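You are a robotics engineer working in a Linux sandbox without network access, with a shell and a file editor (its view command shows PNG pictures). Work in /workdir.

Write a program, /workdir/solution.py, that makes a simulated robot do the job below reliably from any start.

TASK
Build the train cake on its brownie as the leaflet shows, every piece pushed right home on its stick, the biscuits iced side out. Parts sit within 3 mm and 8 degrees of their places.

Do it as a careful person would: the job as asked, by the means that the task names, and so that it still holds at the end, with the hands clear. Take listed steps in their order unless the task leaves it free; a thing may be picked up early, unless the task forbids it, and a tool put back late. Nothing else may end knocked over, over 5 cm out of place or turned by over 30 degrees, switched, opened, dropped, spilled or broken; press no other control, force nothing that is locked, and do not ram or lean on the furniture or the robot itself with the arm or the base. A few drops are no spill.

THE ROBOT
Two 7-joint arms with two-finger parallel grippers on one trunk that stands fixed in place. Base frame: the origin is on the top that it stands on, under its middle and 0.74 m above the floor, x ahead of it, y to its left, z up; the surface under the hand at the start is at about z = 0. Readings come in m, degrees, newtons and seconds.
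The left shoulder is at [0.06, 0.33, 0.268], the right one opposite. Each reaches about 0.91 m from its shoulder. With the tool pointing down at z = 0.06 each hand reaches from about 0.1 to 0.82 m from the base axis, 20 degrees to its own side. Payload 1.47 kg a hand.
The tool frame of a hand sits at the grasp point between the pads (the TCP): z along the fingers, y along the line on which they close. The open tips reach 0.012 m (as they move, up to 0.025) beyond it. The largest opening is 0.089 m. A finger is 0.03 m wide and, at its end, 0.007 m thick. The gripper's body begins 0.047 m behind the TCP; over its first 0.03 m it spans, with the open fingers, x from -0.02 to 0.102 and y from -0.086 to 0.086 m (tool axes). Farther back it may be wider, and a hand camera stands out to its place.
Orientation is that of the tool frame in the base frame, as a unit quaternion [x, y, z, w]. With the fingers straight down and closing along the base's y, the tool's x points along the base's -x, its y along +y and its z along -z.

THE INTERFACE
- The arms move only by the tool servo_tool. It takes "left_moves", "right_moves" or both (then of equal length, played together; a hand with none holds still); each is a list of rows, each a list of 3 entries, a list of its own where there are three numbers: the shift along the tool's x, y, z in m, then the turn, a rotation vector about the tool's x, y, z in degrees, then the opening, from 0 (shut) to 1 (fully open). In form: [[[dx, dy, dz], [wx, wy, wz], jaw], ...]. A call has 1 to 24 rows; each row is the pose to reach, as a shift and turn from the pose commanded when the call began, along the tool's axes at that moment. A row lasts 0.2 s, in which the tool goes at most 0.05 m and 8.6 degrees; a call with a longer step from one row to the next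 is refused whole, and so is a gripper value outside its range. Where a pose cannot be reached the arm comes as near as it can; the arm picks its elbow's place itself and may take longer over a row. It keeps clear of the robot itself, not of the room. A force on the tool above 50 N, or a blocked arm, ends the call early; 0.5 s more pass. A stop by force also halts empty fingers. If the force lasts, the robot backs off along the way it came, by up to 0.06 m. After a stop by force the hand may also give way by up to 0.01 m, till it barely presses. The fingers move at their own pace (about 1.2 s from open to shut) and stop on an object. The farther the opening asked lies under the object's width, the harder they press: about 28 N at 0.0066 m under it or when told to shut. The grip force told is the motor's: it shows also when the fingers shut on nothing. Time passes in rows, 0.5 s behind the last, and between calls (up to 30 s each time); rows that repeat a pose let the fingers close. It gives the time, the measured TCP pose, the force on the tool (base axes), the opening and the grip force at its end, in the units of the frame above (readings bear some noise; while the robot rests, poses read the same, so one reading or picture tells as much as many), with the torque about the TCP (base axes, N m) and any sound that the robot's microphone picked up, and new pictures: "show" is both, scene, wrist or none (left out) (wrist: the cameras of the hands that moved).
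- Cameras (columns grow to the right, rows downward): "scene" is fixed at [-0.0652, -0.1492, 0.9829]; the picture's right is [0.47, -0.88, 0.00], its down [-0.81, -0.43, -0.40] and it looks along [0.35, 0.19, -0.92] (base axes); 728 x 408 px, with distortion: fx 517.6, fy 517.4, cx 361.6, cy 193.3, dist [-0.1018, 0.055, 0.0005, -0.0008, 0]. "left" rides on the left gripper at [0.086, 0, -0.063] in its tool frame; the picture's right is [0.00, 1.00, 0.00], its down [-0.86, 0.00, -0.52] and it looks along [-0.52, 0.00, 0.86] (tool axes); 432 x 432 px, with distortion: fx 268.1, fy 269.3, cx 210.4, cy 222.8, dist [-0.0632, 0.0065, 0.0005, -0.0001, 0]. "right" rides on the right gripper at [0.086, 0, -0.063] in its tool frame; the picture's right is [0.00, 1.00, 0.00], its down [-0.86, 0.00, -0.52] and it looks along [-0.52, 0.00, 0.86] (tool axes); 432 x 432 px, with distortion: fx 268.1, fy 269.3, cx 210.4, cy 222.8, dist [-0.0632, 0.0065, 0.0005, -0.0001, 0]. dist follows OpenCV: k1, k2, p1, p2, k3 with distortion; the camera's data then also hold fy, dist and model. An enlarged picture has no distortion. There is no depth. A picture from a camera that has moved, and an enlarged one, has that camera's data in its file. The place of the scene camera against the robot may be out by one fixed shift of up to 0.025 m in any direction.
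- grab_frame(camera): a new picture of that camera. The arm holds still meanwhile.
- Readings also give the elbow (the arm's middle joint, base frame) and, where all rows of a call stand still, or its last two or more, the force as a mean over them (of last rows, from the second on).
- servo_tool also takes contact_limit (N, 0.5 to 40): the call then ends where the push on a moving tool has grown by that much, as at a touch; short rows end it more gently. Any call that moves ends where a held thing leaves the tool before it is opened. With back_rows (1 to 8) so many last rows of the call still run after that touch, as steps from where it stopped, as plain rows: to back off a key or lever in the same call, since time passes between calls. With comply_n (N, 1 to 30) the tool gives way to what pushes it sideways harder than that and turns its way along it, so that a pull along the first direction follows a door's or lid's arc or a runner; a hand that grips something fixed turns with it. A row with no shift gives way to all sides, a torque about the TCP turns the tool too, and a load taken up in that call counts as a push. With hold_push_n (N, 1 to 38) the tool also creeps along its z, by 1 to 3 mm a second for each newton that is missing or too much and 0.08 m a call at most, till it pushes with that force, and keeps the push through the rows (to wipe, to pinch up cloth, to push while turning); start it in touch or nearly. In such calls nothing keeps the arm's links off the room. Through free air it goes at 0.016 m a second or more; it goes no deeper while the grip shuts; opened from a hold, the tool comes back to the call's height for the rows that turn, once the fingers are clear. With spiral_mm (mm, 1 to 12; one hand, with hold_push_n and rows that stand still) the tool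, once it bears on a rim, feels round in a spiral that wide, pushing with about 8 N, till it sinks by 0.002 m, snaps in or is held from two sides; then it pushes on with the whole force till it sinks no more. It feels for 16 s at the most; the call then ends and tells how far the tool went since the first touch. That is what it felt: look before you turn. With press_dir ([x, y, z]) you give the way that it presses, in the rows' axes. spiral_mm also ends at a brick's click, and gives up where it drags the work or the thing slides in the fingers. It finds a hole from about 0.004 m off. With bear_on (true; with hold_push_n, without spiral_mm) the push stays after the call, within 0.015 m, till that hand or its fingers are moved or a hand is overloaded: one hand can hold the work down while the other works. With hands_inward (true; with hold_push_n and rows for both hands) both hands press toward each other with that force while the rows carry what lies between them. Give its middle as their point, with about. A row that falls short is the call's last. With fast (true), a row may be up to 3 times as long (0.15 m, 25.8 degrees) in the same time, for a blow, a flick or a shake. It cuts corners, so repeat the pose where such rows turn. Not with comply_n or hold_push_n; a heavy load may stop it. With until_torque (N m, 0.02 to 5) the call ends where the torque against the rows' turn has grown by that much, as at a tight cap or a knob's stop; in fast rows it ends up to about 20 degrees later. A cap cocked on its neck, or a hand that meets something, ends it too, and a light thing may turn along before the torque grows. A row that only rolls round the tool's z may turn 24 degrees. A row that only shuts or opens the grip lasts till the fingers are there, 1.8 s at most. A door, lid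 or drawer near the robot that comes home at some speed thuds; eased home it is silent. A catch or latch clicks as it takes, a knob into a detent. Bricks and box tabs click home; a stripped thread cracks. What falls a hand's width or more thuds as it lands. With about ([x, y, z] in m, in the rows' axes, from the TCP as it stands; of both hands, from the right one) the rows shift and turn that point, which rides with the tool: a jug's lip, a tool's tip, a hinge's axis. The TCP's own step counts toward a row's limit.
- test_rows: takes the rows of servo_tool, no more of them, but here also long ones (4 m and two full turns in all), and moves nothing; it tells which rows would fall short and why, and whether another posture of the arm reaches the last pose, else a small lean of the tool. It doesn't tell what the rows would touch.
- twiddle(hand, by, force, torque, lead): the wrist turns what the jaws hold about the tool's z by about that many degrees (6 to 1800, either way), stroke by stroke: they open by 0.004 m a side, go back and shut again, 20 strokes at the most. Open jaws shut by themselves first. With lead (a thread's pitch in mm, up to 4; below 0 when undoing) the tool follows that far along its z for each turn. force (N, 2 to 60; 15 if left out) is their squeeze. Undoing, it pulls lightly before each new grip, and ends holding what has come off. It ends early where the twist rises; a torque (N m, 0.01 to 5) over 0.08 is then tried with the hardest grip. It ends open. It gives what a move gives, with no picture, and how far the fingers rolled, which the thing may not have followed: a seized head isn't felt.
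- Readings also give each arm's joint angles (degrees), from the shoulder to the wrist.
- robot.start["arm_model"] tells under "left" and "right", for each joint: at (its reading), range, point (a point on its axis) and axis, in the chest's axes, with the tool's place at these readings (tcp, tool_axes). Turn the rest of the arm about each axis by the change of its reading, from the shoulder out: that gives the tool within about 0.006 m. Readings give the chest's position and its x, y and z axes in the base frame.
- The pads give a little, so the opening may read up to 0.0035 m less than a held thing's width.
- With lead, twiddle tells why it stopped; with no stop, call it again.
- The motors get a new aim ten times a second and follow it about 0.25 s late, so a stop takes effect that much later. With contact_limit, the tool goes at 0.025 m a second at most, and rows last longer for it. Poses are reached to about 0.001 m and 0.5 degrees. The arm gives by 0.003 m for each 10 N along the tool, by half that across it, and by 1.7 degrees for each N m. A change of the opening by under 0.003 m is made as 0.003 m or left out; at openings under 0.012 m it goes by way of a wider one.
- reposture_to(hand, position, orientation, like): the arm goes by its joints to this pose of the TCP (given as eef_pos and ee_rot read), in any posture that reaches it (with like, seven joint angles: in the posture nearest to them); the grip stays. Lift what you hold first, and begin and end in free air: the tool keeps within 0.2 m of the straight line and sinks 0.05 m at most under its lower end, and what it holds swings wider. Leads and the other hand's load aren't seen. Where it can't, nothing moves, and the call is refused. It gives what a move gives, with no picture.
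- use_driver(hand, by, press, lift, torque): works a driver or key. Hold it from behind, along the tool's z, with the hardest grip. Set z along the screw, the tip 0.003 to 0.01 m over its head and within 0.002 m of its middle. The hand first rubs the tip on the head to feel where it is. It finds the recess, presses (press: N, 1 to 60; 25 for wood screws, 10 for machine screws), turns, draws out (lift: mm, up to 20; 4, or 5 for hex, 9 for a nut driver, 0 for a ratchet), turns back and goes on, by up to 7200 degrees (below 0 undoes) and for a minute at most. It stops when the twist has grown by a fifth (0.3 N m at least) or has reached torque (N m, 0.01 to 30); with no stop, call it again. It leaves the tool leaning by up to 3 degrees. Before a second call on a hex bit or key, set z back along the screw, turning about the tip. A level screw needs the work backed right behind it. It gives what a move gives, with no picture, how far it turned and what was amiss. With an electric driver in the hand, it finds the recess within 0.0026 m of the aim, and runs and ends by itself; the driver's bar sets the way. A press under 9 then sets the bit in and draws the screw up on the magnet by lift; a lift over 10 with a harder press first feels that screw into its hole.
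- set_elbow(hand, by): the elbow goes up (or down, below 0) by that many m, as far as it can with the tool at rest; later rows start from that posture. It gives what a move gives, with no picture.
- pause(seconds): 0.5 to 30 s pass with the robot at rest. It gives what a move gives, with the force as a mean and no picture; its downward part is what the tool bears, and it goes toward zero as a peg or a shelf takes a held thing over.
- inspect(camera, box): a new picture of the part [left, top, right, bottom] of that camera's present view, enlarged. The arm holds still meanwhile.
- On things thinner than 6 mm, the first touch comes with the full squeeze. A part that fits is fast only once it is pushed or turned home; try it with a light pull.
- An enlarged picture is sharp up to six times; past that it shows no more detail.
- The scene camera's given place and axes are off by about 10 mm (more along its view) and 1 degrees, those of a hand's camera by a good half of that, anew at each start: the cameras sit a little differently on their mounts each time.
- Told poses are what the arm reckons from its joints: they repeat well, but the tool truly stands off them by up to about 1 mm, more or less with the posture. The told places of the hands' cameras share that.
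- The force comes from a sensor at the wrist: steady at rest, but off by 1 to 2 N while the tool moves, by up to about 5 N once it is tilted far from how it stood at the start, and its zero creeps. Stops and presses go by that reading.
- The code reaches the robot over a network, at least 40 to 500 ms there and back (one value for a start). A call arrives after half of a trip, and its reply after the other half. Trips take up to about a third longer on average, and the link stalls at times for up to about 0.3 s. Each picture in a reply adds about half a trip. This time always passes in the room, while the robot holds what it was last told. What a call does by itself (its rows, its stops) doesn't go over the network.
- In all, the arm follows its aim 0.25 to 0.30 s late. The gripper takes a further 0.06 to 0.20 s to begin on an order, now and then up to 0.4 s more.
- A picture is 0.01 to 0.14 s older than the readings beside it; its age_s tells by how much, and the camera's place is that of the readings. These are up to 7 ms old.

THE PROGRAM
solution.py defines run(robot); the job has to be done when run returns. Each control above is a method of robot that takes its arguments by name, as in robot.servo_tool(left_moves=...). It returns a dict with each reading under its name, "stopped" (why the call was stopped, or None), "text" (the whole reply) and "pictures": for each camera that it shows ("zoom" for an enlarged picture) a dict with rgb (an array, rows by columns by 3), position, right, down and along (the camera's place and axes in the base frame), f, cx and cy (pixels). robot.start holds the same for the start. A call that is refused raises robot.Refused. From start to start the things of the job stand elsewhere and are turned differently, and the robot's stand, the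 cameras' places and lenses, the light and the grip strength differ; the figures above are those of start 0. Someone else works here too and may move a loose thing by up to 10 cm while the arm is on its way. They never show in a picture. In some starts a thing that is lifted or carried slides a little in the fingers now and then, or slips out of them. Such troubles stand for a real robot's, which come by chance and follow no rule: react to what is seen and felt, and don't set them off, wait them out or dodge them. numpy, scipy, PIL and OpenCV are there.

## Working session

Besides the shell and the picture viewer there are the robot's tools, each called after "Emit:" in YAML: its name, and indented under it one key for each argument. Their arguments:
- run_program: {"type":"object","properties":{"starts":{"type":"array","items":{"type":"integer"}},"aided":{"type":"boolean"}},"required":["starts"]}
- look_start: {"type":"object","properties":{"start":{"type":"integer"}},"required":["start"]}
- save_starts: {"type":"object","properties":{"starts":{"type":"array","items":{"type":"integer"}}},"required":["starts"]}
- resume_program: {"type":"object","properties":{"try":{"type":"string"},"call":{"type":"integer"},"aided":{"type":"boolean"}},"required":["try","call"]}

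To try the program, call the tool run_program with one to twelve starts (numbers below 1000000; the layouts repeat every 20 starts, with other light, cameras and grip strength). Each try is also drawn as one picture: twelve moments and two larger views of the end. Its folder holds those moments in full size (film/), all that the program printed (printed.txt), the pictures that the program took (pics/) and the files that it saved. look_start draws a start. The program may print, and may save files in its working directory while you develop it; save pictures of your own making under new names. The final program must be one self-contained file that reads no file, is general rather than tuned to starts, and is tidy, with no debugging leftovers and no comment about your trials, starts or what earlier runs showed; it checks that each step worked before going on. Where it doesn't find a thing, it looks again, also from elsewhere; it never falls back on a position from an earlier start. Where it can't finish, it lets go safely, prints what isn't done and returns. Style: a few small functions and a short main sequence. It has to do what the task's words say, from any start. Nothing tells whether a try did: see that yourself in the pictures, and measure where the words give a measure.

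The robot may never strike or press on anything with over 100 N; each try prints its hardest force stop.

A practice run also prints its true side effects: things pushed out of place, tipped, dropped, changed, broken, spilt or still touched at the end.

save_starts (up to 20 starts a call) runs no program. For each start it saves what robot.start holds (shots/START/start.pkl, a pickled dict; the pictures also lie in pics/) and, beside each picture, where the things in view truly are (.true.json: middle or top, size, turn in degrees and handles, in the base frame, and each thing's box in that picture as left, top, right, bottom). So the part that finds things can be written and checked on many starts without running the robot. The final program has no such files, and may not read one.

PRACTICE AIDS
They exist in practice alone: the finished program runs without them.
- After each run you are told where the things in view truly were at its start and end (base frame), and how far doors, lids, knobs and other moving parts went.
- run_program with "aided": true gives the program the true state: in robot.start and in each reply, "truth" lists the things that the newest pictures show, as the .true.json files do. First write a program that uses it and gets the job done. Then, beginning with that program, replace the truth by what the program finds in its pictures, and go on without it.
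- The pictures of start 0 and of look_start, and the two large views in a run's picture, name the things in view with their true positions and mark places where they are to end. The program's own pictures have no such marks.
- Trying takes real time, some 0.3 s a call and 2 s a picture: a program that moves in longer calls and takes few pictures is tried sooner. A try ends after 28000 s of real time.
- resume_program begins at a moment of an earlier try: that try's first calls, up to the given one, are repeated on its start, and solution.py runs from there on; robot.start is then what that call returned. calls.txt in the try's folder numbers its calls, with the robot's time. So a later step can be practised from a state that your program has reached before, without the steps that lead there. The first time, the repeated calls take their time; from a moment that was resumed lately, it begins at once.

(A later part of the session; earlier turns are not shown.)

```bash
cd /workdir && for r in runs/037_start*; do echo "${r:5}"; awk '/=====/{s=$3" "$4} /  grip/{ if (s ~ /^boiler [0-9]|^cab/) printf "  [%s] grip %s %s", substr(s,1,3), $4,$5} /in hand/{ if (s ~ /^boiler [0-9]|^cab/) printf " | z%s F%s", $8,$NF} /felt to/{ if (s ~ /^boiler [0-9]|^cab/) printf " felt %s\n", $4} /TROUBLE/{ if (s ~ /^boiler [0-9]|^cab/) printf " T\n"}' $r/log.txt | tr -d ']' | uniq; done; cat x_grip.py; cat gr.py; diff v/src_035/g_job.py src/g_job.py | head -50
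```

```text
037_start50
  [boi grip 50.00 1.10 T
  [boi grip 49.70 1.10 | z23.2 F1.00 | z19.8 F0.00 T
  [boi grip 49.70 1.80 | z14.0 F0.90 | z14.8 F1.00 | z14.9 F1.50 felt -3
  [cab grip 47.50 2.10 | z44.6 F1.90 | z45.0 F1.60 | z44.9 F0.70 felt 1.50
037_start51
  [boi grip 49.70 1.10 | z19.0 F0.70 | z22.4 F0.00 T
 T
037_start52
  [boi grip 50.00 1.30 | z15.3 F1.10 | z15.4 F1.10 | z15.4 F1.40 felt 3.00
  [cab grip 48.10 2.30 | z45.9 F1.50 | z45.9 F1.30 | z45.5 F1.60 felt 0.00
037_start53
  [boi grip 49.60 1.50 | z17.8 F1.80 | z20.1 F0.90 | z20.0 F0.80 felt -1.50
  [cab grip 47.60 1.90 | z42.6 F1.10 | z42.6 F1.30 | z42.9 F0.90 felt 3.00
037_start56
  [boi grip 49.60 1.70 | z18.0 F1.20 | z18.0 F1.00 | z18.1 F1.10 felt 3.00
  [cab grip 47.90 2.30 | z45.4 F1.40 | z45.2 F1.50 | z45.5 F2.10 felt 3.00
037_start58
  [boi grip 49.60 0.90 | z3.2 F0.00 T
  [boi grip 50.00 1.30 | z4.8 F0.00 T
  [boi grip 49.60 0.80 T
  [boi grip 49.60 1.40 | z20.6 F0.60 T
  [boi grip 49.60 0.80 | z31.3 F1.20 | z31.4 F0.20 T
  [boi grip 47.60 2.80 | z19.6 F1.50 | z19.8 F1.90 | z19.9 F2.00 felt 0.00
 T
  [cab grip 47.60 2.10 | z45.7 F0.80 | z45.4 F1.50 | z45.7 F1.30 felt 3.00
037_start59
  [boi grip 48.00 2.40 | z19.4 F2.00 | z19.6 F1.80 | z19.4 F1.60 felt 0.00
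  [cab grip 46.00 3.80 | z43.1 F2.40 | z43.1 F2.50 | z43.0 F2.30
037_start63
  [boi grip 49.90 0.90 T
  [boi grip 49.90 0.90 | z22.7 F0.60 | z17.5 F0.00 T
 T
  [boi grip 49.60 0.80 | z20.4 F0.10 T
  [boi grip 49.60 0.50 | z21.2 F0.10 T
  [boi grip 49.60 1.10 | z16.5 F0.10 T
037_start74
  [boi grip 50.00 1.80 T
 felt -6
  [boi grip 49.60 1.50 | z11.6 F0.90 | z16.9 F0.50 | z17.3 F0.40 felt 15.40
 | z12.2 F1.20 | z14.4 F0.80 felt 18.40
 | z13.3 F0.90 | z15.6 F1.20 felt 21.40
 T
 felt 0.00
  [boi grip 49.10 0.80 | z17.1 F1.20 | z17.6 F0.80 | z17.7 F1.40 felt 18.40
 | z14.3 F1.40 | z14.2 F1.30 felt 24.40
 | z14.6 F0.80 | z14.7 F0.40 felt 21.40
 T
 felt -1.50
  [boi grip 49.60 1.10 | z19.1 F0.70 | z22.3 F0.80 | z24.0 F1.40 felt 21.40
 | z25.8 F0.10 T
  [boi grip 50.00 1.50 | z15.5 F0.70 | z18.3 F0.60 | z18.9 F0.90 felt 15.40
 | z14.5 F0.40 | z15.8 F0.40 felt 18.40
 | z13.0 F0.80 | z14.2 F0.40 felt 15.40
 T
 felt 1.50
  [boi grip 50.00 1.20 | z25.5 F0.00 T
  [boi grip 50.00 1.30 | z4.8 F1.40 T
  [boi grip 50.00 1.00 | z34.7 F0.10 T
037_start77
  [boi grip 49.60 0.90 | z19.5 F0.80 | z19.2 F1.20 | z19.1 F1.00  [cab grip 47.60 1.10 | z46.1 F1.50 | z46.5 F0.60 | z46.6 F1.50 felt 1.50
037_start88
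  [boi grip 49.70 1.40 | z18.6 F1.70 | z18.2 F1.40 | z18.5 F1.80 felt 3.00
  [cab grip 47.60 1.80 | z45.1 F1.50 | z44.8 F1.50 | z45.0 F0.90 felt 0.00
037_start89
  [boi grip 49.70 1.20 | z12.8 F1.00 | z13.4 F1.80 | z13.6 F1.40 felt 1.50
  [cab grip 47.60 2.20 | z45.1 F1.60 | z45.7 F1.40 | z46.1 F1.10 felt 1.50

def run(robot):
    import random
    scene = Scene(robot)
    scene.survey([BOILER, CAB, LARGE, LARGE])
    rnd = random.Random(1)
    def sample(arm):
        return '%.1f/%.1f' % (arm.get('opening') * 1e3, arm.get('grasp_force'))
    def trial(arm, piece, width):
        home = arm.aim
        for name, asks in PROTOCOL:
            for k in range(5):
                arm.set_jaw(width + 11 * MM)
                arm.move(pose([0, 0, rnd.uniform(0, 1.5) * MM]) @ home @ shift(rnd.uniform(-1.5, 1.5), rnd.uniform(-1, 1), 0))
                out = []
                for under in asks:
                    t = arm.read['time']; arm.set_jaw(width - under * MM); out.append('[%.1f] %.1fs %s' % (width / MM - under, arm.read['time'] - t, sample(arm)))
                    if under > 0:
                        for _ in range(2):
                            arm.rest(); out.append(sample(arm))
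                note('EXP', piece.kind.name, arm.side, name, *out)
        arm.set_jaw(width + 11 * MM)
        raise Trouble('next')
    global grip
    grip = trial
    PROTOCOL = [('a', [5]), ('b', [7]), ('c', [-2, 7]), ('d', [9]), ('e', [3.4, 6.6])]
    for kind in (CAB, BOILER):
        piece = next(t for t in scene.loose if t.kind is kind)
        scene.locate(piece)
        if plan := choose(scene, taking(scene, piece)):
            piece.T = plan.places[0]
            with contextlib.suppress(Trouble):
                take(scene, plan.arm, piece, plan.grasp)
import glob,re,sys
for f in sorted(glob.glob('runs/0[23]*_start*/log.txt')):
    step=None;D={}
    for l in open(f):
        t=l[5:].split()
        if not t: continue
        if t[0]=='=====': step=' '.join(t[1:-2])
        if step in('boiler','cab'):
            if t[0]=='grip': D.setdefault(step,[]).append('%s:%s/%s'%(t[1][:-1],t[2][:-1],t[3][:-1]))
            if t[0]=='in' and step in D: D[step].append('(%s)'%t[-1][:-1])
    if D: print(f[5:-8].replace('_start',' '),' | '.join(k[0]+' '+' '.join(v[:9]) for k,v in D.items()))
4,14c4,12
<     """Closes the fingers on a piece: firmly on a hard one, little by little on a soft one."""
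<     for under in piece.kind.squeezes:
<         arm.set_jaw(width - under * MM)
<         arm.rest()
<         note('  grip', under, arm.get('opening') * 1e3, arm.get('grasp_force'))
<         if arm.get('grasp_force') > 2.4:
<             arm.load, arm.held, arm.width = piece, inv(arm.T) @ piece.T, width
<             arm.held[1, 3] -= apply(arm.held, piece.kind.heart)[1]
<             return
<     arm.set_jaw(width + 11 * MM)
<     raise Trouble(f'the fingers found no {piece.kind.name}')
---
>     """Closes the fingers on a piece, which they bring to their middle."""
>     arm.set_jaw(width - piece.kind.squeeze * MM)
>     arm.rest()
>     note('  grip', piece.kind.squeeze, arm.get('opening') * 1e3, arm.get('grasp_force'))
>     if not arm.gripping():
>         arm.set_jaw(width + 11 * MM)
>         raise Trouble(f'the fingers found no {piece.kind.name}')
>     arm.load, arm.held, arm.width = piece, inv(arm.T) @ piece.T, width
>     arm.held[1, 3] -= apply(arm.held, piece.kind.heart)[1]
64c62
<     """Sees how the piece sits in the fingers, where it may have slid."""
---
>     """Sees how the piece sits in the fingers. A hard one slides along them or downward; a soft one also swivels."""
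67,69c65,69
<     views, axes, finds = [arm.look(piece)], arm.T[:3, :3], []
<     slides = [(0, 0, 0, 1.5), (0, 0, 0, 4), (0, 0, 0, 8), (0, 4, 0, 3), (0, 9, 0, 5), (7, 0, 0, 5), (-7, 0, 0, 5),
<               (0, -6, 0, 5), (0, 0, 12, 4), (0, 0, -12, 4), (0, 0, 28, 6), (0, 0, -28, 6)]
---
>     views, pads, finds = [arm.look(piece)], arm.T @ shift(0, 0, 18), []
>     slides = [(0, 0, 0, 1.5), (0, 0, 0, 4), (0, 0, 0, 8), (0, 4, 0, 3), (0, 9, 0, 5), (0, -6, 0, 5)]
>     if piece.kind.soft:
>         slides += [(7, 0, 0, 5), (-7, 0, 0, 5)] + [(0, 0, angle, 6 if abs(angle) > 20 else 4) for angle in (12, -12, 28, -28)]
>     doubt = (3 if piece.kind.soft else 0.15 + 2 * abs(arm.T[2, 0]), 0.5, 3, 2, 8, 2)
71d70
<         pads = arm.T @ shift(0, 0, 18)
73c72
<         finds.append(fit(guess, views, scene.others(), (3, 0.5, 3, 2, 8, 2), np.geomspace(reach, 0.5, 6), axes))
---
>         finds.append(fit(guess, views, scene.others(), doubt, np.geomspace(reach, 0.5, 6), pads[:3, :3]))
79c78
<     if quality < 0.25 or not arm.gripping:
---
>     if quality < 0.25 or not arm.gripping():
137c136
<             if arm.load and arm.gripping:
---
>             if arm.load and arm.gripping():
```

```bash
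cd /workdir && for r in runs/036_start*; do echo $r; grep -v "confirm\|flips\|found\|(d0\|recheck\|calibrated\|board\|leaflet" $r/log.txt | cut -c1-230 | head -40; done
```

```text
runs/036_start37
threads 1 1
 144 plan right 0.19 grasp 0.00 strain [0.2] crowd [0.0] checks 3 <[409.1 -160.2 83.7] az -9 lean 0 to 122>
 161 EXP cab right a [47.0] 1.5s 47.6/1.9 47.6/2.4 47.6/2.2
 171 EXP cab right a [47.0] 1.4s 47.6/2.4 47.6/2.7 47.6/2.0
 181 EXP cab right a [47.0] 1.4s 47.6/2.2 47.6/2.4 47.6/2.2
 192 EXP cab right a [47.0] 2.2s 47.9/2.1 47.6/2.1 47.6/1.7
 202 EXP cab right a [47.0] 1.4s 47.6/3.2 47.6/2.8 47.6/2.8
 213 EXP cab right b [45.0] 1.7s 45.2/3.8 45.2/3.7 45.2/3.4
 225 EXP cab right b [45.0] 1.4s 46.4/4.1 46.4/3.2 46.4/3.3
 236 EXP cab right b [45.0] 1.6s 45.2/4.3 45.2/4.6 45.2/4.3
 246 EXP cab right b [45.0] 1.5s 46.4/2.8 46.4/3.1 46.1/3.1
 258 EXP cab right b [45.0] 1.6s 46.4/2.8 46.4/3.4 46.4/3.7
 270 EXP cab right c [54.0] 1.4s 54.4/0.0 [45.0] 1.4s 44.4/11.0 46.1/3.0 46.4/2.7
 281 EXP cab right c [54.0] 1.3s 54.1/0.0 [45.0] 1.5s 46.4/2.6 48.5/0.0 47.3/5.4
 293 EXP cab right c [54.0] 1.2s 53.6/0.0 [45.0] 1.5s 46.1/3.0 46.1/3.3 46.1/3.4
 304 EXP cab right c [54.0] 1.2s 54.1/0.1 [45.0] 1.5s 46.4/3.1 46.4/3.1 46.4/3.6
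 316 EXP cab right c [54.0] 1.3s 54.4/0.1 [45.0] 2.2s 47.9/7.2 45.2/3.6 45.2/3.1
 327 EXP cab right d [43.0] 1.7s 44.9/3.7 44.9/4.2 44.9/4.0
 338 EXP cab right d [43.0] 1.5s 44.4/5.1 44.4/4.8 44.4/4.6
 349 EXP cab right d [43.0] 2.2s 44.0/5.2 44.0/5.5 44.0/5.7
 360 EXP cab right d [43.0] 1.7s 44.9/4.7 44.9/4.6 44.9/4.3
 370 EXP cab right d [43.0] 1.4s 44.4/5.0 44.4/5.1 44.4/4.4
 386 EXP cab right e [48.6] 1.4s 48.8/1.7 49.1/1.9 49.1/1.5 [45.4] 1.2s 45.2/3.5 45.2/3.2 45.2/3.1
 402 EXP cab right e [48.6] 1.4s 48.8/1.1 48.8/1.4 48.8/1.3 [45.4] 1.6s 47.9/0.2 46.4/2.3 46.4/2.5
 419 EXP cab right e [48.6] 1.4s 48.8/1.4 48.8/1.2 48.8/0.8 [45.4] 1.3s 45.2/3.0 45.2/3.0 45.2/3.0
 435 EXP cab right e [48.6] 1.7s 47.6/1.3 47.9/1.5 47.9/2.1 [45.4] 1.3s 46.1/3.3 46.1/3.0 46.1/2.7
 452 EXP cab right e [48.6] 2.1s 48.8/1.2 48.8/0.9 48.8/1.4 [45.4] 1.2s 45.2/3.5 45.2/3.1 45.2/3.7
 485   search boiler 0.75 @[314.1 229.6 33.1]
 588   search boiler 0 None
 610 plan left 0.06 grasp 0.00 strain [0.1] crowd [0.0] checks 2 <[321.9 227.9 43.4] az -11 lean 1 to -94>
 627 EXP boiler left a [49.0] 1.4s 49.6/1.3 49.6/1.5 49.6/1.6
 637 EXP boiler left a [49.0] 1.4s 49.1/2.4 49.1/1.9 49.1/1.6
 645 EXP boiler left a [49.0] 1.6s 49.6/1.4 49.6/1.0 49.6/1.9
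 654 EXP boiler left a [49.0] 1.6s 49.1/1.4 49.1/2.1 49.1/1.8
 663 EXP boiler left a [49.0] 1.5s 49.6/2.0 49.6/1.4 49.6/1.5
 672 EXP boiler left b [47.0] 1.8s 47.3/2.3 47.3/3.0 47.3/2.8
 682 EXP boiler left b [47.0] 1.6s 47.9/2.1 47.9/2.3 47.9/2.2
 692 EXP boiler left b [47.0] 1.4s 47.9/2.6 47.9/2.3 47.9/2.8
 701 EXP boiler left b [47.0] 1.5s 47.9/1.9 47.9/2.9 47.9/3.0
 710 EXP boiler left b [47.0] 1.5s 47.6/3.0 47.6/2.5 47.6/2.3
runs/036_start46
threads 1 1
 135 plan right 0.11 grasp 0.00 strain [0.1] crowd [0.0] checks 3 <[285.1 -110.3 83.6] az -18 lean 0 to -42>
 150 EXP cab right a [47.0] 1.5s 46.5/2.6 46.5/2.7 46.5/2.9
 160 EXP cab right a [47.0] 1.5s 45.5/2.7 45.5/2.9 45.5/2.3
 170 EXP cab right a [47.0] 1.2s 47.6/2.1 47.3/2.0 47.3/1.5
 180 EXP cab right a [47.0] 1.5s 45.5/2.4 45.5/2.6 45.5/2.8
 188 EXP cab right a [47.0] 1.2s 47.3/2.3 47.3/2.0 47.3/2.4
 199 EXP cab right b [45.0] 2.2s 46.5/1.6 45.5/6.6 45.1/1.7
 208 EXP cab right b [45.0] 1.5s 43.7/3.9 43.7/3.7 43.7/3.9
 217 EXP cab right b [45.0] 1.3s 45.1/2.2 45.5/2.3 45.5/2.6
 228 EXP cab right b [45.0] 1.4s 44.1/3.5 44.1/3.9 44.1/3.5
 238 EXP cab right b [45.0] 1.5s 44.1/3.1 44.1/2.5 44.1/2.4
 250 EXP cab right c [54.0] 1.0s 53.9/0.0 [45.0] 1.3s 45.5/1.8 45.5/2.1 45.5/2.6
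 260 EXP cab right c [54.0] 1.2s 53.6/0.2 [45.0] 1.1s 45.5/1.8 45.5/2.2 45.5/1.7
 273 EXP cab right c [54.0] 1.1s 54.2/0.1 [45.0] 1.2s 44.1/3.4 43.7/3.0 43.7/3.8
 286 EXP cab right c [54.0] 1.2s 53.6/0.1 [45.0] 1.3s 45.5/2.0 45.5/1.6 45.5/1.9
 297 EXP cab right c [54.0] 1.3s 54.2/0.0 [45.0] 1.3s 43.7/3.0 43.7/2.9 43.7/3.1
 307 EXP cab right d [43.0] 1.5s 43.7/3.2 43.7/2.9 43.7/2.7
 317 EXP cab right d [43.0] 1.4s 43.7/2.8 43.7/2.9 43.7/2.9
 327 EXP cab right d [43.0] 1.5s 44.1/2.4 44.1/3.0 44.1/3.5
 337 EXP cab right d [43.0] 1.5s 44.1/3.1 44.1/3.4 44.1/3.1
 347 EXP cab right d [43.0] 1.5s 41.6/4.9 41.6/5.1 41.6/4.5
 365 EXP cab right e [48.6] 1.0s 48.6/0.7 49.3/0.5 48.6/0.8 [45.4] 1.5s 45.5/1.4 45.5/1.2 45.5/1.7
 381 EXP cab right e [48.6] 1.4s 48.6/1.5 48.6/1.2 48.6/0.9 [45.4] 1.5s 46.5/1.6 46.5/4.1 45.8/2.7
 398 EXP cab right e [48.6] 1.3s 49.3/0.8 49.3/1.3 49.3/0.3 [45.4] 1.1s 44.1/3.2 44.1/1.8 44.1/2.7
 416 EXP cab right e [48.6] 2.0s 48.3/0.0 48.6/1.4 48.6/1.6 [45.4] 1.8s 45.5/1.8 45.5/1.0 45.5/1.6
 430 EXP cab right e [48.6] 1.2s 49.3/1.5 49.3/1.0 48.6/1.0 [45.4] 1.0s 44.1/2.9 44.1/2.9 44.1/2.8
 450 plan left 0.14 grasp 0.00 strain [0.1] crowd [0.0] checks 2 <[384.8 177.3 43.2] az -65 lean 1 to -145>
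 464 EXP boiler left a [49.0] 1.5s 47.6/3.1 47.6/2.7 47.6/3.2
 472 EXP boiler left a [49.0] 1.6s 47.9/3.3 47.9/2.7 47.9/2.9
 480 EXP boiler left a [49.0] 1.5s 49.7/2.2 49.7/1.4 49.7/1.5
 487 EXP boiler left a [49.0] 1.3s 49.7/1.8 49.7/2.2 49.7/2.0
 496 EXP boiler left a [49.0] 1.5s 47.9/2.9 47.9/2.7 47.9/2.8
 505 EXP boiler left b [47.0] 1.5s 47.9/2.7 47.9/2.9 47.9/3.3
 512 EXP boiler left b [47.0] 1.5s 46.5/4.8 46.5/5.3 46.5/4.7
 521 EXP boiler left b [47.0] 2.0s 50.8/0.0 56.7/0.3 46.5/3.5
 531 EXP boiler left b [47.0] 1.5s 45.8/3.9 45.8/3.6 45.8/4.0
 539 EXP boiler left b [47.0] 1.3s 47.6/2.5 47.6/1.5 47.6/1.8
 549 EXP boiler left c [56.0] 1.3s 56.3/0.1 [47.0] 1.4s 45.5/3.8 45.5/3.5 45.5/3.9
 558 EXP boiler left c [56.0] 1.2s 56.3/0.0 [47.0] 1.3s 47.6/2.0 47.6/1.7 47.6/2.2
runs/036_start48
threads 1 1
 125 plan right 0.05 grasp 0.00 strain [0.0] crowd [0.0] checks 3 <[303.6 -229.1 83.5] az 61 lean 0 to 115>
 140 EXP cab right a [47.0] 1.2s 47.9/1.8 47.9/2.2 47.9/1.9
 151 EXP cab right a [47.0] 1.2s 47.9/2.1 47.9/2.0 47.9/2.4
 160 EXP cab right a [47.0] 1.2s 47.9/1.8 47.9/1.6 47.9/2.1
 169 EXP cab right a [47.0] 1.3s 47.9/2.0 47.9/2.2 47.9/1.7
 178 EXP cab right a [47.0] 1.2s 47.9/2.0 47.9/1.9 47.9/1.8
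 187 EXP cab right b [45.0] 1.2s 46.4/3.5 46.4/3.3 46.4/2.6
 197 EXP cab right b [45.0] 1.9s 47.9/6.9 47.6/0.5 54.4/0.1
 205 EXP cab right b [45.0] 1.3s 46.1/2.7 46.1/2.2 46.1/2.1
 214 EXP cab right b [45.0] 1.2s 46.1/2.1 46.1/1.4 46.1/1.8
 223 EXP cab right b [45.0] 1.2s 46.1/2.3 46.1/2.0 46.1/2.0
 234 EXP cab right c [54.0] 1.2s 54.1/0.1 [45.0] 1.3s 46.1/2.5 46.1/2.0 46.1/2.3
 245 EXP cab right c [54.0] 1.0s 54.1/0.0 [45.0] 1.4s 46.1/2.4 46.1/2.3 46.1/2.2
 257 EXP cab right c [54.0] 1.2s 54.1/0.0 [45.0] 1.2s 46.1/2.2 46.1/2.3 46.1/2.3
 268 EXP cab right c [54.0] 1.2s 54.1/0.0 [45.0] 1.0s 46.1/2.1 46.1/1.6 46.1/2.3
 278 EXP cab right c [54.0] 1.2s 54.1/0.1 [45.0] 1.3s 46.1/1.4 46.1/1.3 46.1/1.8
 288 EXP cab right d [43.0] 1.5s 44.4/3.3 44.4/2.9 44.4/3.4
 300 EXP cab right d [43.0] 2.0s 45.6/0.1 43.2/0.1 44.0/1.8
 310 EXP cab right d [43.0] 1.5s 44.0/2.5 44.0/2.3 44.0/2.1
 321 EXP cab right d [43.0] 1.7s 41.1/13.9 44.4/2.8 44.0/2.1
 332 EXP cab right d [43.0] 1.4s 44.0/1.7 44.0/1.5 44.0/1.8
 348 EXP cab right e [48.6] 1.2s 49.1/0.3 49.1/0.4 49.1/0.1 [45.4] 1.3s 45.6/1.3 45.6/2.0 45.6/2.0
 364 EXP cab right e [48.6] 1.3s 48.8/0.1 48.8/0.4 48.8/0.3 [45.4] 1.4s 44.9/2.0 44.9/1.6 44.9/1.5
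 378 EXP cab right e [48.6] 1.2s 48.8/0.4 48.8/0.6 48.8/0.9 [45.4] 1.4s 45.2/1.1 45.6/1.7 45.2/1.9
 393 EXP cab right e [48.6] 1.3s 48.5/0.6 48.5/0.4 48.5/0.2 [45.4] 1.3s 49.6/0.1 46.1/1.8 46.1/1.6
 407 EXP cab right e [48.6] 1.2s 49.1/0.5 49.1/0.9 49.1/0.1 [45.4] 1.3s 45.2/1.3 45.6/1.2 45.6/1.8
 427 plan left 0.15 grasp 0.00 strain [0.1] crowd [0.0] checks 2 <[303.4 66.2 43.4] az -4 lean 0 to -91>
 440 EXP boiler left a [49.0] 1.2s 50.0/1.4 50.0/1.8 50.0/2.0
 447 EXP boiler left a [49.0] 1.4s 50.0/2.2 50.0/1.9 50.0/2.0
 453 EXP boiler left a [49.0] 1.3s 50.0/2.1 50.0/1.2 50.0/1.9
 460 EXP boiler left a [49.0] 1.2s 49.6/1.7 49.6/2.0 49.6/2.1
 468 EXP boiler left a [49.0] 1.2s 49.6/2.9 49.6/1.9 49.6/1.6
 476 EXP boiler left b [47.0] 1.4s 44.9/15.0 47.6/2.0 47.6/3.1
 484 EXP boiler left b [47.0] 1.2s 47.9/3.4 47.9/2.6 47.9/2.6
 493 EXP boiler left b [47.0] 1.5s 48.5/2.5 48.5/2.7 48.5/2.7
 502 EXP boiler left b [47.0] 1.2s 47.3/4.1 49.1/7.8 50.0/0.1
 511 EXP boiler left b [47.0] 1.7s 47.9/0.1 47.3/2.0 51.2/2.8
 520 EXP boiler left c [56.0] 1.2s 55.9/0.1 [47.0] 1.2s 48.5/2.7 48.5/3.0 48.5/2.4
 528 EXP boiler left c [56.0] 1.2s 55.9/0.1 [47.0] 1.2s 46.4/9.4 48.5/5.8 49.6/1.1
runs/036_start54
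threads 1 1
 145 plan right 0.13 grasp 0.00 strain [0.1] crowd [0.0] checks 3 <[359.3 -175.6 83.1] az 92 lean 0 to 47>
 164 EXP cab right a [47.0] 1.7s 47.7/2.2 47.7/1.8 47.7/1.9
 174 EXP cab right a [47.0] 1.5s 47.7/3.4 47.7/3.2 47.7/2.5
 184 EXP cab right a [47.0] 1.5s 47.7/2.4 47.7/2.6 47.7/2.3
 196 EXP cab right a [47.0] 1.7s 47.7/2.4 47.7/2.5 47.7/2.5
 209 EXP cab right a [47.0] 2.3s 50.8/1.1 47.7/2.4 47.7/1.6
 221 EXP cab right b [45.0] 1.7s 44.3/5.0 44.3/5.5 44.3/4.8
 234 EXP cab right b [45.0] 2.6s 45.9/5.1 45.3/2.4 45.3/2.7
 246 EXP cab right b [45.0] 1.5s 44.0/5.0 44.0/4.9 44.0/4.5
 259 EXP cab right b [45.0] 1.6s 45.9/2.3 46.5/3.3 46.5/3.3
 271 EXP cab right b [45.0] 1.6s 44.0/4.2 44.0/4.5 44.0/4.6
 284 EXP cab right c [54.0] 1.4s 53.9/0.0 [45.0] 1.5s 45.9/3.1 45.9/2.7 45.9/3.4
 298 EXP cab right c [54.0] 1.3s 53.9/0.0 [45.0] 1.5s 45.9/3.0 45.9/3.1 45.9/3.2
 311 EXP cab right c [54.0] 1.3s 53.9/0.0 [45.0] 1.5s 44.3/4.0 44.3/3.5 44.3/3.9
 324 EXP cab right c [54.0] 1.3s 54.2/0.0 [45.0] 1.5s 44.0/4.4 44.0/4.3 44.0/4.3
 337 EXP cab right c [54.0] 1.3s 53.9/0.1 [45.0] 1.7s 45.9/2.8 45.9/2.2 45.9/2.9
 350 EXP cab right d [43.0] 2.1s 52.4/0.1 38.4/14.8 39.1/15.7
 362 EXP cab right d [43.0] 1.7s 41.5/5.2 41.5/4.8 41.5/4.7
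 374 EXP cab right d [43.0] 1.7s 43.7/2.7 43.7/3.7 43.7/2.8
 386 EXP cab right d [43.0] 1.7s 44.0/3.0 44.0/3.3 44.0/3.0
 397 EXP cab right d [43.0] 1.7s 44.0/2.8 44.0/3.0 44.0/2.4
 416 EXP cab right e [48.6] 1.5s 48.7/0.7 48.7/0.2 48.7/0.0 [45.4] 1.9s 51.5/1.3 45.0/1.8 45.0/1.5
 435 EXP cab right e [48.6] 1.5s 48.7/0.6 48.7/0.6 48.7/0.4 [45.4] 1.6s 45.3/2.1 45.3/1.6 45.3/1.6
 449 EXP cab right e [48.6] 1.5s 49.3/0.1 49.3/0.0 49.3/0.0 [45.4] 1.7s 50.5/0.8 45.6/1.8 45.6/1.8
 470 EXP cab right e [48.6] 1.5s 48.7/0.3 48.7/0.1 48.7/0.6 [45.4] 2.0s 45.6/2.8 45.6/1.3 45.6/1.9
 490 EXP cab right e [48.6] 1.5s 48.7/0.8 48.7/0.8 48.7/0.4 [45.4] 1.8s 54.2/0.8 45.9/1.6 45.9/1.8
 513 plan left 0.12 grasp 0.00 strain [0.1] crowd [0.0] checks 2 <[353.2 153.0 42.3] az -6 lean 1 to -95>
 533 EXP boiler left a [49.0] 1.5s 49.6/2.0 49.6/2.0 49.6/2.0
 543 EXP boiler left a [49.0] 1.5s 49.3/1.3 49.3/2.2 49.3/1.1
 554 EXP boiler left a [49.0] 2.2s 48.0/2.5 48.4/2.5 48.4/2.9
 563 EXP boiler left a [49.0] 1.5s 49.6/1.6 49.6/1.7 49.6/1.5
 575 EXP boiler left a [49.0] 2.2s 49.9/6.1 48.7/1.6 48.7/1.6
 586 EXP boiler left b [47.0] 1.7s 47.7/2.8 47.7/2.7 47.7/2.7
 597 EXP boiler left b [47.0] 1.8s 47.7/2.5 47.7/2.9 47.7/2.6
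 609 EXP boiler left b [47.0] 1.7s 47.7/2.9 47.7/2.4 47.7/2.6
 620 EXP boiler left b [47.0] 1.7s 47.7/1.9 47.7/2.7 47.7/2.6
 630 EXP boiler left b [47.0] 1.7s 47.7/2.2 47.7/2.8 47.7/2.8
 641 EXP boiler left c [56.0] 1.3s 56.4/0.1 [47.0] 1.5s 47.7/2.8 47.7/2.0 47.7/3.0
 652 EXP boiler left c [56.0] 1.3s 56.4/0.1 [47.0] 1.5s 47.7/2.6 47.7/2.9 47.7/3.2
```

```bash
cd /workdir && python gr.py | grep -v "^037" | cut -c1-170; grep -n "squeezes" v/src_035/b_things.py; for r in runs/036_start*; do echo $r; grep "EXP boiler" $r/log.txt | cut -c18-230 | tail -n +11; done
```

```text
023 0 b -:57.2/0.0 0.2:54.0/0.1 3.4:50.1/1.5 6.6:48.0/2.7 (2.1) (1.4) (2.8) | c -:54.9/0.1 0.2:52.0/1.2 3.4:47.6/1.8 6.6:45.6/2.8 (1.8) (2.7) (2.4)
024 1 b 3.4:51.2/0.8 6.6:48.5/2.7 (2.0) (1.6) (2.6) | c 3.4:48.8/1.5 6.6:45.5/2.7 (2.0) (2.3) (2.6)
024 10 b 3.4:51.2/0.6 6.6:46.4/3.1 (2.7) (2.1) (2.7) | c 3.4:49.2/1.2 6.6:47.6/4.7 (1.9) (2.1) (2.3)
024 2 b 3.4:51.1/0.9 6.6:47.2/2.5 (3.1) (2.3) (2.6) | c 3.4:49.3/1.5 6.6:45.4/2.7 (2.5) (3.0) (3.3)
024 3 b 3.4:51.2/0.5 6.6:48.0/2.5 (2.1) (1.5) (2.0) | c 3.4:50.1/1.5 6.6:46.0/2.1 9.8:43.6/4.4 (3.5) (4.2) (3.9)
024 4 b 3.4:50.8/1.5 6.6:48.7/2.3 9.8:45.9/5.5 (4.8) (4.7) (4.6) | c 3.4:49.3/2.0 6.6:45.9/3.0 (1.9) (1.8) (2.6)
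024 5 b 3.4:51.2/1.2 6.6:48.0/2.6 (2.0) (1.7) (2.4) | c 3.4:48.8/1.7 6.6:46.1/3.8 (3.1) (3.1) (2.6)
024 6 b 3.4:51.1/0.5 6.6:48.0/2.4 9.8:45.6/4.1 (3.9) (3.6) (3.1) | c 3.4:48.7/1.0 6.6:46.1/2.7 (2.7) (2.5) (2.9)
024 7 b 3.4:51.3/0.8 6.6:47.9/2.9 (2.0) (2.4) (2.0) | c 3.4:49.0/1.6 6.6:46.0/2.6 (2.1) (2.6) (2.7)
024 8 b 3.4:50.0/1.9 6.6:48.8/2.6 (1.6) (1.9) (2.4)
024 9 b 3.4:51.2/1.3 6.6:48.8/3.3 (2.1) (2.0) (2.0) | c 3.4:48.8/1.3 6.6:46.7/1.8 9.8:43.5/4.6 (3.9) (4.0) (4.0)
026 45 b 3.4:50.8/1.4 6.6:48.5/3.4 (3.1) (2.6) (3.0) | c 3.4:49.6/1.4 6.6:45.6/2.6 (2.9) (2.3) (2.7)
026 8 b 3.4:51.2/1.4 6.6:47.6/3.7 (3.1) (3.1) (2.6) | c 3.4:49.6/1.4 6.6:45.2/2.7 (2.4) (1.9) (1.9)
034 31 b 3.4:51.3/1.4 6.6:48.1/2.4 9.8:45.5/4.2 (4.0) (3.7) (4.1) (3.9) (4.7) | c 3.4:48.8/2.3 6.6:46.0/3.2 (2.3) (2.7) (3.2)
034 32 b 3.4:51.3/1.6 6.6:48.0/1.7 9.8:45.6/3.7 (4.0) (3.5) (3.6) | c 3.4:49.2/1.6 6.6:45.9/2.6 (2.6) (1.9) (2.4)
034 33 b 3.4:51.1/0.9 6.6:48.4/2.3 9.8:46.4/4.8 (5.2) (4.7) (4.6) | c 3.4:48.8/1.2 6.6:46.8/2.9 (2.7) (2.9) (2.4)
034 34 b 3.4:51.3/1.0 6.6:48.0/2.5 (2.4) (2.5) (1.8) | c 3.4:49.3/1.5 6.6:46.0/3.1 (2.5) (2.4) (2.3)
034 35 b 3.4:51.3/0.6 6.6:47.3/2.4 9.8:43.2/3.9 (4.5) (4.1) (3.6) | c 3.4:49.0/1.6 6.6:44.9/3.9 (3.7) (3.7) (3.7)
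034 36 b 3.4:50.8/0.9 6.6:48.0/2.4 9.8:45.6/3.1 (3.4) (3.2) (3.8) | c 3.4:49.2/1.9 6.6:46.0/2.8 (2.1) (2.8) (2.6)
034 37 b 3.4:51.2/1.4 6.6:47.3/2.1 9.8:48.5/0.1 3.4:50.3/0.3 6.6:47.3/1.0 9.8:44.4/3.0 (3.0) (2.7) (3.3) | c 3.4:47.9/1.7 6.6:46.1/3.8 (2.5) (2.3) (3.1)
034 38 b 3.4:51.3/1.6 6.6:47.9/2.4 9.8:45.9/4.9 (4.4) (3.5) (4.0) | c 3.4:49.0/1.1 6.6:44.5/3.7 (4.5) (3.7) (3.4)
034 39 b 3.4:51.2/1.2 6.6:47.9/2.0 9.8:45.9/3.7 (3.3) (2.9) (3.5) | c 3.4:48.7/1.4 6.6:46.5/3.2 (2.8) (2.6) (2.3)
034 46 b 3.4:49.3/2.3 6.6:48.6/7.6 (0.1) 3.4:51.1/0.6 6.6:46.5/2.9 (2.8) (2.4) (1.6) | c 3.4:47.9/1.9 6.6:46.5/1.5 9.8:43.0/4.1 (2.9) (3.3) (3.1)
034 48 b 3.4:50.0/2.1 6.6:44.0/0.1 9.8:44.9/4.2 (0.0) 3.4:51.2/0.7 6.6:48.8/3.8 (1.0) (1.3) (1.0) | c 3.4:48.5/1.5 6.6:45.6/1.9 9.8:43.2/3.3 (3.9) (3.5) (3.5)
034 49 b 3.4:51.2/1.0 6.6:47.6/3.3 (2.9) (2.6) (3.0) | c 3.4:49.1/1.6 6.6:46.1/3.1 (2.4) (2.4) (2.4)
035 40 b 3.4:50.8/1.1 6.6:48.3/2.1 9.8:45.8/3.6 (3.6) (3.5) (3.7) | c 3.4:49.3/1.8 6.6:45.8/2.5 (2.6) (2.1) (2.5)
035 41 b 3.4:51.1/1.0 6.6:48.5/2.3 9.8:45.5/5.5 (3.6) (3.4) (3.8) | c 3.4:48.8/1.8 6.6:45.9/2.8 (2.4) (2.5) (2.7)
035 42 b 3.4:50.8/1.5 6.6:48.3/0.8 9.8:44.0/4.3 (3.3) (2.9) (3.3) | c 3.4:48.3/1.9 6.6:45.1/2.0 9.8:43.5/4.0 (4.0) (3.5) (3.4)
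035 43 b 3.4:51.2/0.7 6.6:48.0/2.3 9.8:45.9/5.2 (4.4) (4.3) (4.2) | c 3.4:48.7/1.1 6.6:46.8/1.8 9.8:44.0/3.8 (3.5) (4.0) (4.0)
035 44 b 3.4:51.5/1.4 6.6:48.1/3.5 (3.2) (2.6) (3.0) | c 3.4:48.4/1.5 6.6:45.5/2.8 (2.2) (3.0) (2.8)
035 47 b 3.4:51.1/1.0 6.6:48.5/2.6 (2.2) (2.1) (2.1) | c 3.4:48.8/1.5 6.6:46.0/3.4 (2.7) (2.7) (2.8)
035 54 b 3.4:49.9/1.1 6.6:48.0/1.8 9.8:44.3/1.5 3.4:50.8/0.3 6.6:47.1/0.9 9.8:44.0/2.6 (2.1) (3.3) (2.4) | c 3.4:49.3/2.3 6.6:45.9/1.4 9.8:40.9/0.0
035 55 b 3.4:50.4/1.2 6.6:47.6/3.3 (3.0) (3.2) (2.5) | c 3.4:49.1/1.7 6.6:45.6/3.4 (3.6) (2.9) (3.2)
035 57 b 3.4:50.9/1.4 6.6:48.6/2.7 (2.0) (1.4) (2.3) | c 3.4:49.0/2.3 6.6:46.7/2.4 9.8:44.5/4.4 (4.4) (3.8) (4.1)
035 65 b 3.4:50.8/1.4 6.6:48.3/2.1 9.8:45.5/3.8 (3.2) (3.5) (3.2) | c 3.4:48.6/1.7 6.6:45.5/2.2 9.8:43.0/4.8 (4.6) (4.8) (4.6)
035 68 b 3.4:50.8/1.1 6.6:48.4/1.8 9.8:46.0/3.7 (3.2) (2.9) (3.3) | c 3.4:49.6/1.2 6.6:46.4/2.7 (2.0) (1.8) (1.9)
035 69 b 3.4:51.2/1.0 6.6:47.9/2.6 (1.5) (1.6) (2.3) | c 3.4:48.8/1.8 6.6:45.6/2.8 (2.8) (2.6) (2.9)
231:    in steps, by the squeezes (mm), till they hold it.
234:    def __init__(self, name, shape, paint, rests, holds=(), flip=None, twin=None, squeezes=FIRM):
236:        self.squeezes, self.soft = squeezes, squeezes is not FIRM
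268:BOILER = Kind('boiler', boiler_shape(), 'green', [(LEVEL, 30)], flip=REVERSED, squeezes=SPONGY, holds=[
272:CAB = Kind('cab', cab_shape(), 'red', [(LEVEL, 6)], flip=CROSSWISE, twin=REVERSED, squeezes=SPONGY,
279:               flip=shift(0, 0, 18) @ UPENDED, squeezes=(4,))
283:              squeezes=(3,))
runs/036_start37
eft c [56.0] 1.4s 55.6/0.2 [47.0] 1.5s 47.6/2.8 47.6/2.6 47.6/2.6
eft c [56.0] 1.3s 56.4/0.0 [47.0] 1.4s 47.6/2.8 47.6/2.7 47.6/2.9
eft c [56.0] 1.4s 56.4/0.1 [47.0] 1.7s 44.0/16.2 45.6/0.1 47.6/2.3
eft c [56.0] 1.2s 56.4/0.0 [47.0] 1.5s 47.3/2.8 47.3/1.9 47.3/1.7
eft c [56.0] 1.2s 55.9/0.0 [47.0] 1.5s 47.9/1.7 47.9/2.4 47.9/2.0
eft d [45.0] 1.5s 46.1/3.0 46.1/2.9 46.1/3.1
eft d [45.0] 1.6s 46.1/2.8 46.4/3.5 46.4/3.2
eft d [45.0] 1.7s 46.4/3.0 46.4/2.6 46.4/2.7
eft d [45.0] 1.6s 46.4/3.1 46.4/3.0 46.4/2.7
eft d [45.0] 2.2s 44.4/0.1 45.6/4.1 45.6/4.2
eft e [50.6] 1.5s 50.8/0.4 50.8/0.8 50.8/0.5 [47.4] 1.3s 47.6/2.5 47.6/2.0 47.6/2.2
eft e [50.6] 1.5s 50.8/0.6 50.8/0.7 50.8/0.7 [47.4] 1.5s 47.6/1.6 47.6/1.5 47.6/2.6
eft e [50.6] 1.4s 50.8/0.6 50.8/1.2 50.8/0.5 [47.4] 1.4s 47.6/1.9 47.6/1.9 47.6/2.3
eft e [50.6] 1.4s 50.8/0.0 50.8/0.5 50.8/0.6 [47.4] 1.3s 47.6/2.1 47.6/2.2 47.6/2.1
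eft e [50.6] 1.4s 50.8/0.8 50.8/0.3 50.8/0.1 [47.4] 1.2s 47.6/2.3 47.6/1.8 47.6/2.0
runs/036_start46
eft c [56.0] 1.3s 56.3/0.1 [47.0] 1.4s 45.5/3.8 45.5/3.5 45.5/3.9
eft c [56.0] 1.2s 56.3/0.0 [47.0] 1.3s 47.6/2.0 47.6/1.7 47.6/2.2
eft c [56.0] 1.0s 56.3/0.0 [47.0] 1.3s 45.5/3.0 45.5/3.3 45.5/3.8
eft c [56.0] 1.3s 56.3/0.0 [47.0] 1.4s 45.5/3.6 45.5/3.6 45.5/3.6
eft c [56.0] 1.1s 56.3/0.0 [47.0] 1.3s 45.5/3.3 45.5/4.6 45.5/4.8
eft d [45.0] 1.9s 49.3/2.5 47.3/10.1 44.1/4.5
eft d [45.0] 1.5s 45.8/2.8 45.8/3.0 45.8/2.6
eft d [45.0] 1.3s 45.8/2.7 45.8/2.2 45.8/2.7
eft d [45.0] 1.2s 45.8/2.3 45.8/2.9 45.8/3.2
eft d [45.0] 1.5s 45.8/2.6 45.8/2.7 45.8/2.6
eft e [50.6] 1.2s 50.8/0.2 50.8/0.0 50.8/0.2 [47.4] 1.7s 47.6/1.0 47.6/2.0 47.6/0.9
eft e [50.6] 1.2s 50.8/0.7 50.8/0.1 50.8/0.5 [47.4] 1.6s 47.3/1.7 47.3/2.3 47.3/1.8
eft e [50.6] 1.3s 50.8/0.1 50.8/0.6 50.8/0.3 [47.4] 1.3s 45.8/2.6 45.8/2.0 45.8/2.2
eft e [50.6] 1.4s 50.8/0.5 50.8/0.4 50.8/0.5 [47.4] 1.7s 50.0/4.5 47.9/1.0 47.9/0.9
eft e [50.6] 1.2s 50.8/0.6 50.8/0.6 50.8/0.0 [47.4] 1.4s 47.6/1.1 47.6/1.3 47.6/1.4
runs/036_start48
eft c [56.0] 1.2s 55.9/0.1 [47.0] 1.2s 48.5/2.7 48.5/3.0 48.5/2.4
eft c [56.0] 1.2s 55.9/0.1 [47.0] 1.2s 46.4/9.4 48.5/5.8 49.6/1.1
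eft c [56.0] 1.4s 56.4/0.1 [47.0] 1.2s 46.4/4.6 46.4/4.3 46.4/4.4
eft c [56.0] 1.2s 56.4/0.4 [47.0] 1.7s 44.9/0.1 47.6/2.8 50.0/6.4
eft c [56.0] 1.0s 56.4/0.1 [47.0] 1.2s 46.4/4.1 46.4/4.1 46.4/4.6
eft d [45.0] 1.8s 46.4/4.3 46.4/4.9 46.4/4.7
eft d [45.0] 1.7s 46.1/4.5 46.4/4.4 46.4/4.5
eft d [45.0] 2.0s 46.4/4.2 46.4/4.7 46.4/4.4
eft d [45.0] 1.7s 46.1/7.1 46.7/6.1 46.4/4.1
eft d [45.0] 1.8s 46.4/2.5 46.1/5.2 46.4/4.4
eft e [50.6] 1.0s 50.8/1.6 50.3/1.3 50.3/1.3 [47.4] 1.5s 50.0/0.0 47.6/2.3 47.6/2.4
eft e [50.6] 1.2s 51.2/1.4 51.2/0.9 51.2/1.1 [47.4] 1.0s 46.1/12.3 48.8/4.7 55.9/0.5
eft e [50.6] 1.2s 51.2/1.0 51.2/0.7 51.2/0.5 [47.4] 1.0s 45.6/14.3 47.9/4.3 50.0/5.7
eft e [50.6] 1.2s 50.8/1.1 50.8/1.0 50.8/0.9 [47.4] 1.6s 56.8/0.0 48.8/1.7 48.8/1.7
eft e [50.6] 1.2s 50.8/0.9 50.8/1.1 50.8/0.5 [47.4] 1.9s 54.1/0.9 46.1/0.1 48.5/2.2
runs/036_start54
eft c [56.0] 1.3s 56.4/0.1 [47.0] 1.5s 47.7/2.8 47.7/2.0 47.7/3.0
eft c [56.0] 1.3s 56.4/0.1 [47.0] 1.5s 47.7/2.6 47.7/2.9 47.7/3.2
eft c [56.0] 1.5s 55.5/0.0 [47.0] 1.5s 47.7/2.6 47.7/2.5 47.7/2.4
eft c [56.0] 1.4s 56.4/0.1 [47.0] 1.5s 47.7/2.3 47.7/2.3 47.7/2.7
eft c [56.0] 1.5s 56.4/0.1 [47.0] 1.5s 47.7/2.7 47.7/2.4 47.7/2.5
eft d [45.0] 2.6s 46.5/5.9 45.3/2.9 45.3/2.8
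eft d [45.0] 1.6s 44.0/3.2 44.0/3.6 44.0/3.2
eft d [45.0] 1.7s 45.9/2.4 45.9/2.3 45.9/1.2
eft d [45.0] 1.5s 45.6/2.7 45.9/2.1 45.9/2.2
eft d [45.0] 1.7s 45.6/2.0 45.6/2.3 45.6/2.1
eft e [50.6] 1.5s 50.8/0.8 50.8/0.7 50.8/0.7 [47.4] 1.5s 46.5/1.3 46.5/2.0 46.5/1.5
eft e [50.6] 1.3s 50.5/0.5 50.5/0.6 50.5/0.9 [47.4] 1.3s 46.5/1.7 46.5/2.2 46.5/2.0
eft e [50.6] 1.5s 50.5/0.1 50.5/0.6 50.5/0.1 [47.4] 1.5s 46.5/2.0 46.5/1.8 46.5/2.5
eft e [50.6] 1.6s 51.2/0.0 51.2/0.1 51.2/0.3 [47.4] 1.6s 47.7/0.8 47.7/1.3 47.7/1.3
eft e [50.6] 1.5s 50.8/0.9 50.8/0.3 50.8/0.1 [47.4] 1.3s 46.5/1.5 46.5/2.3 46.5/1.5
```

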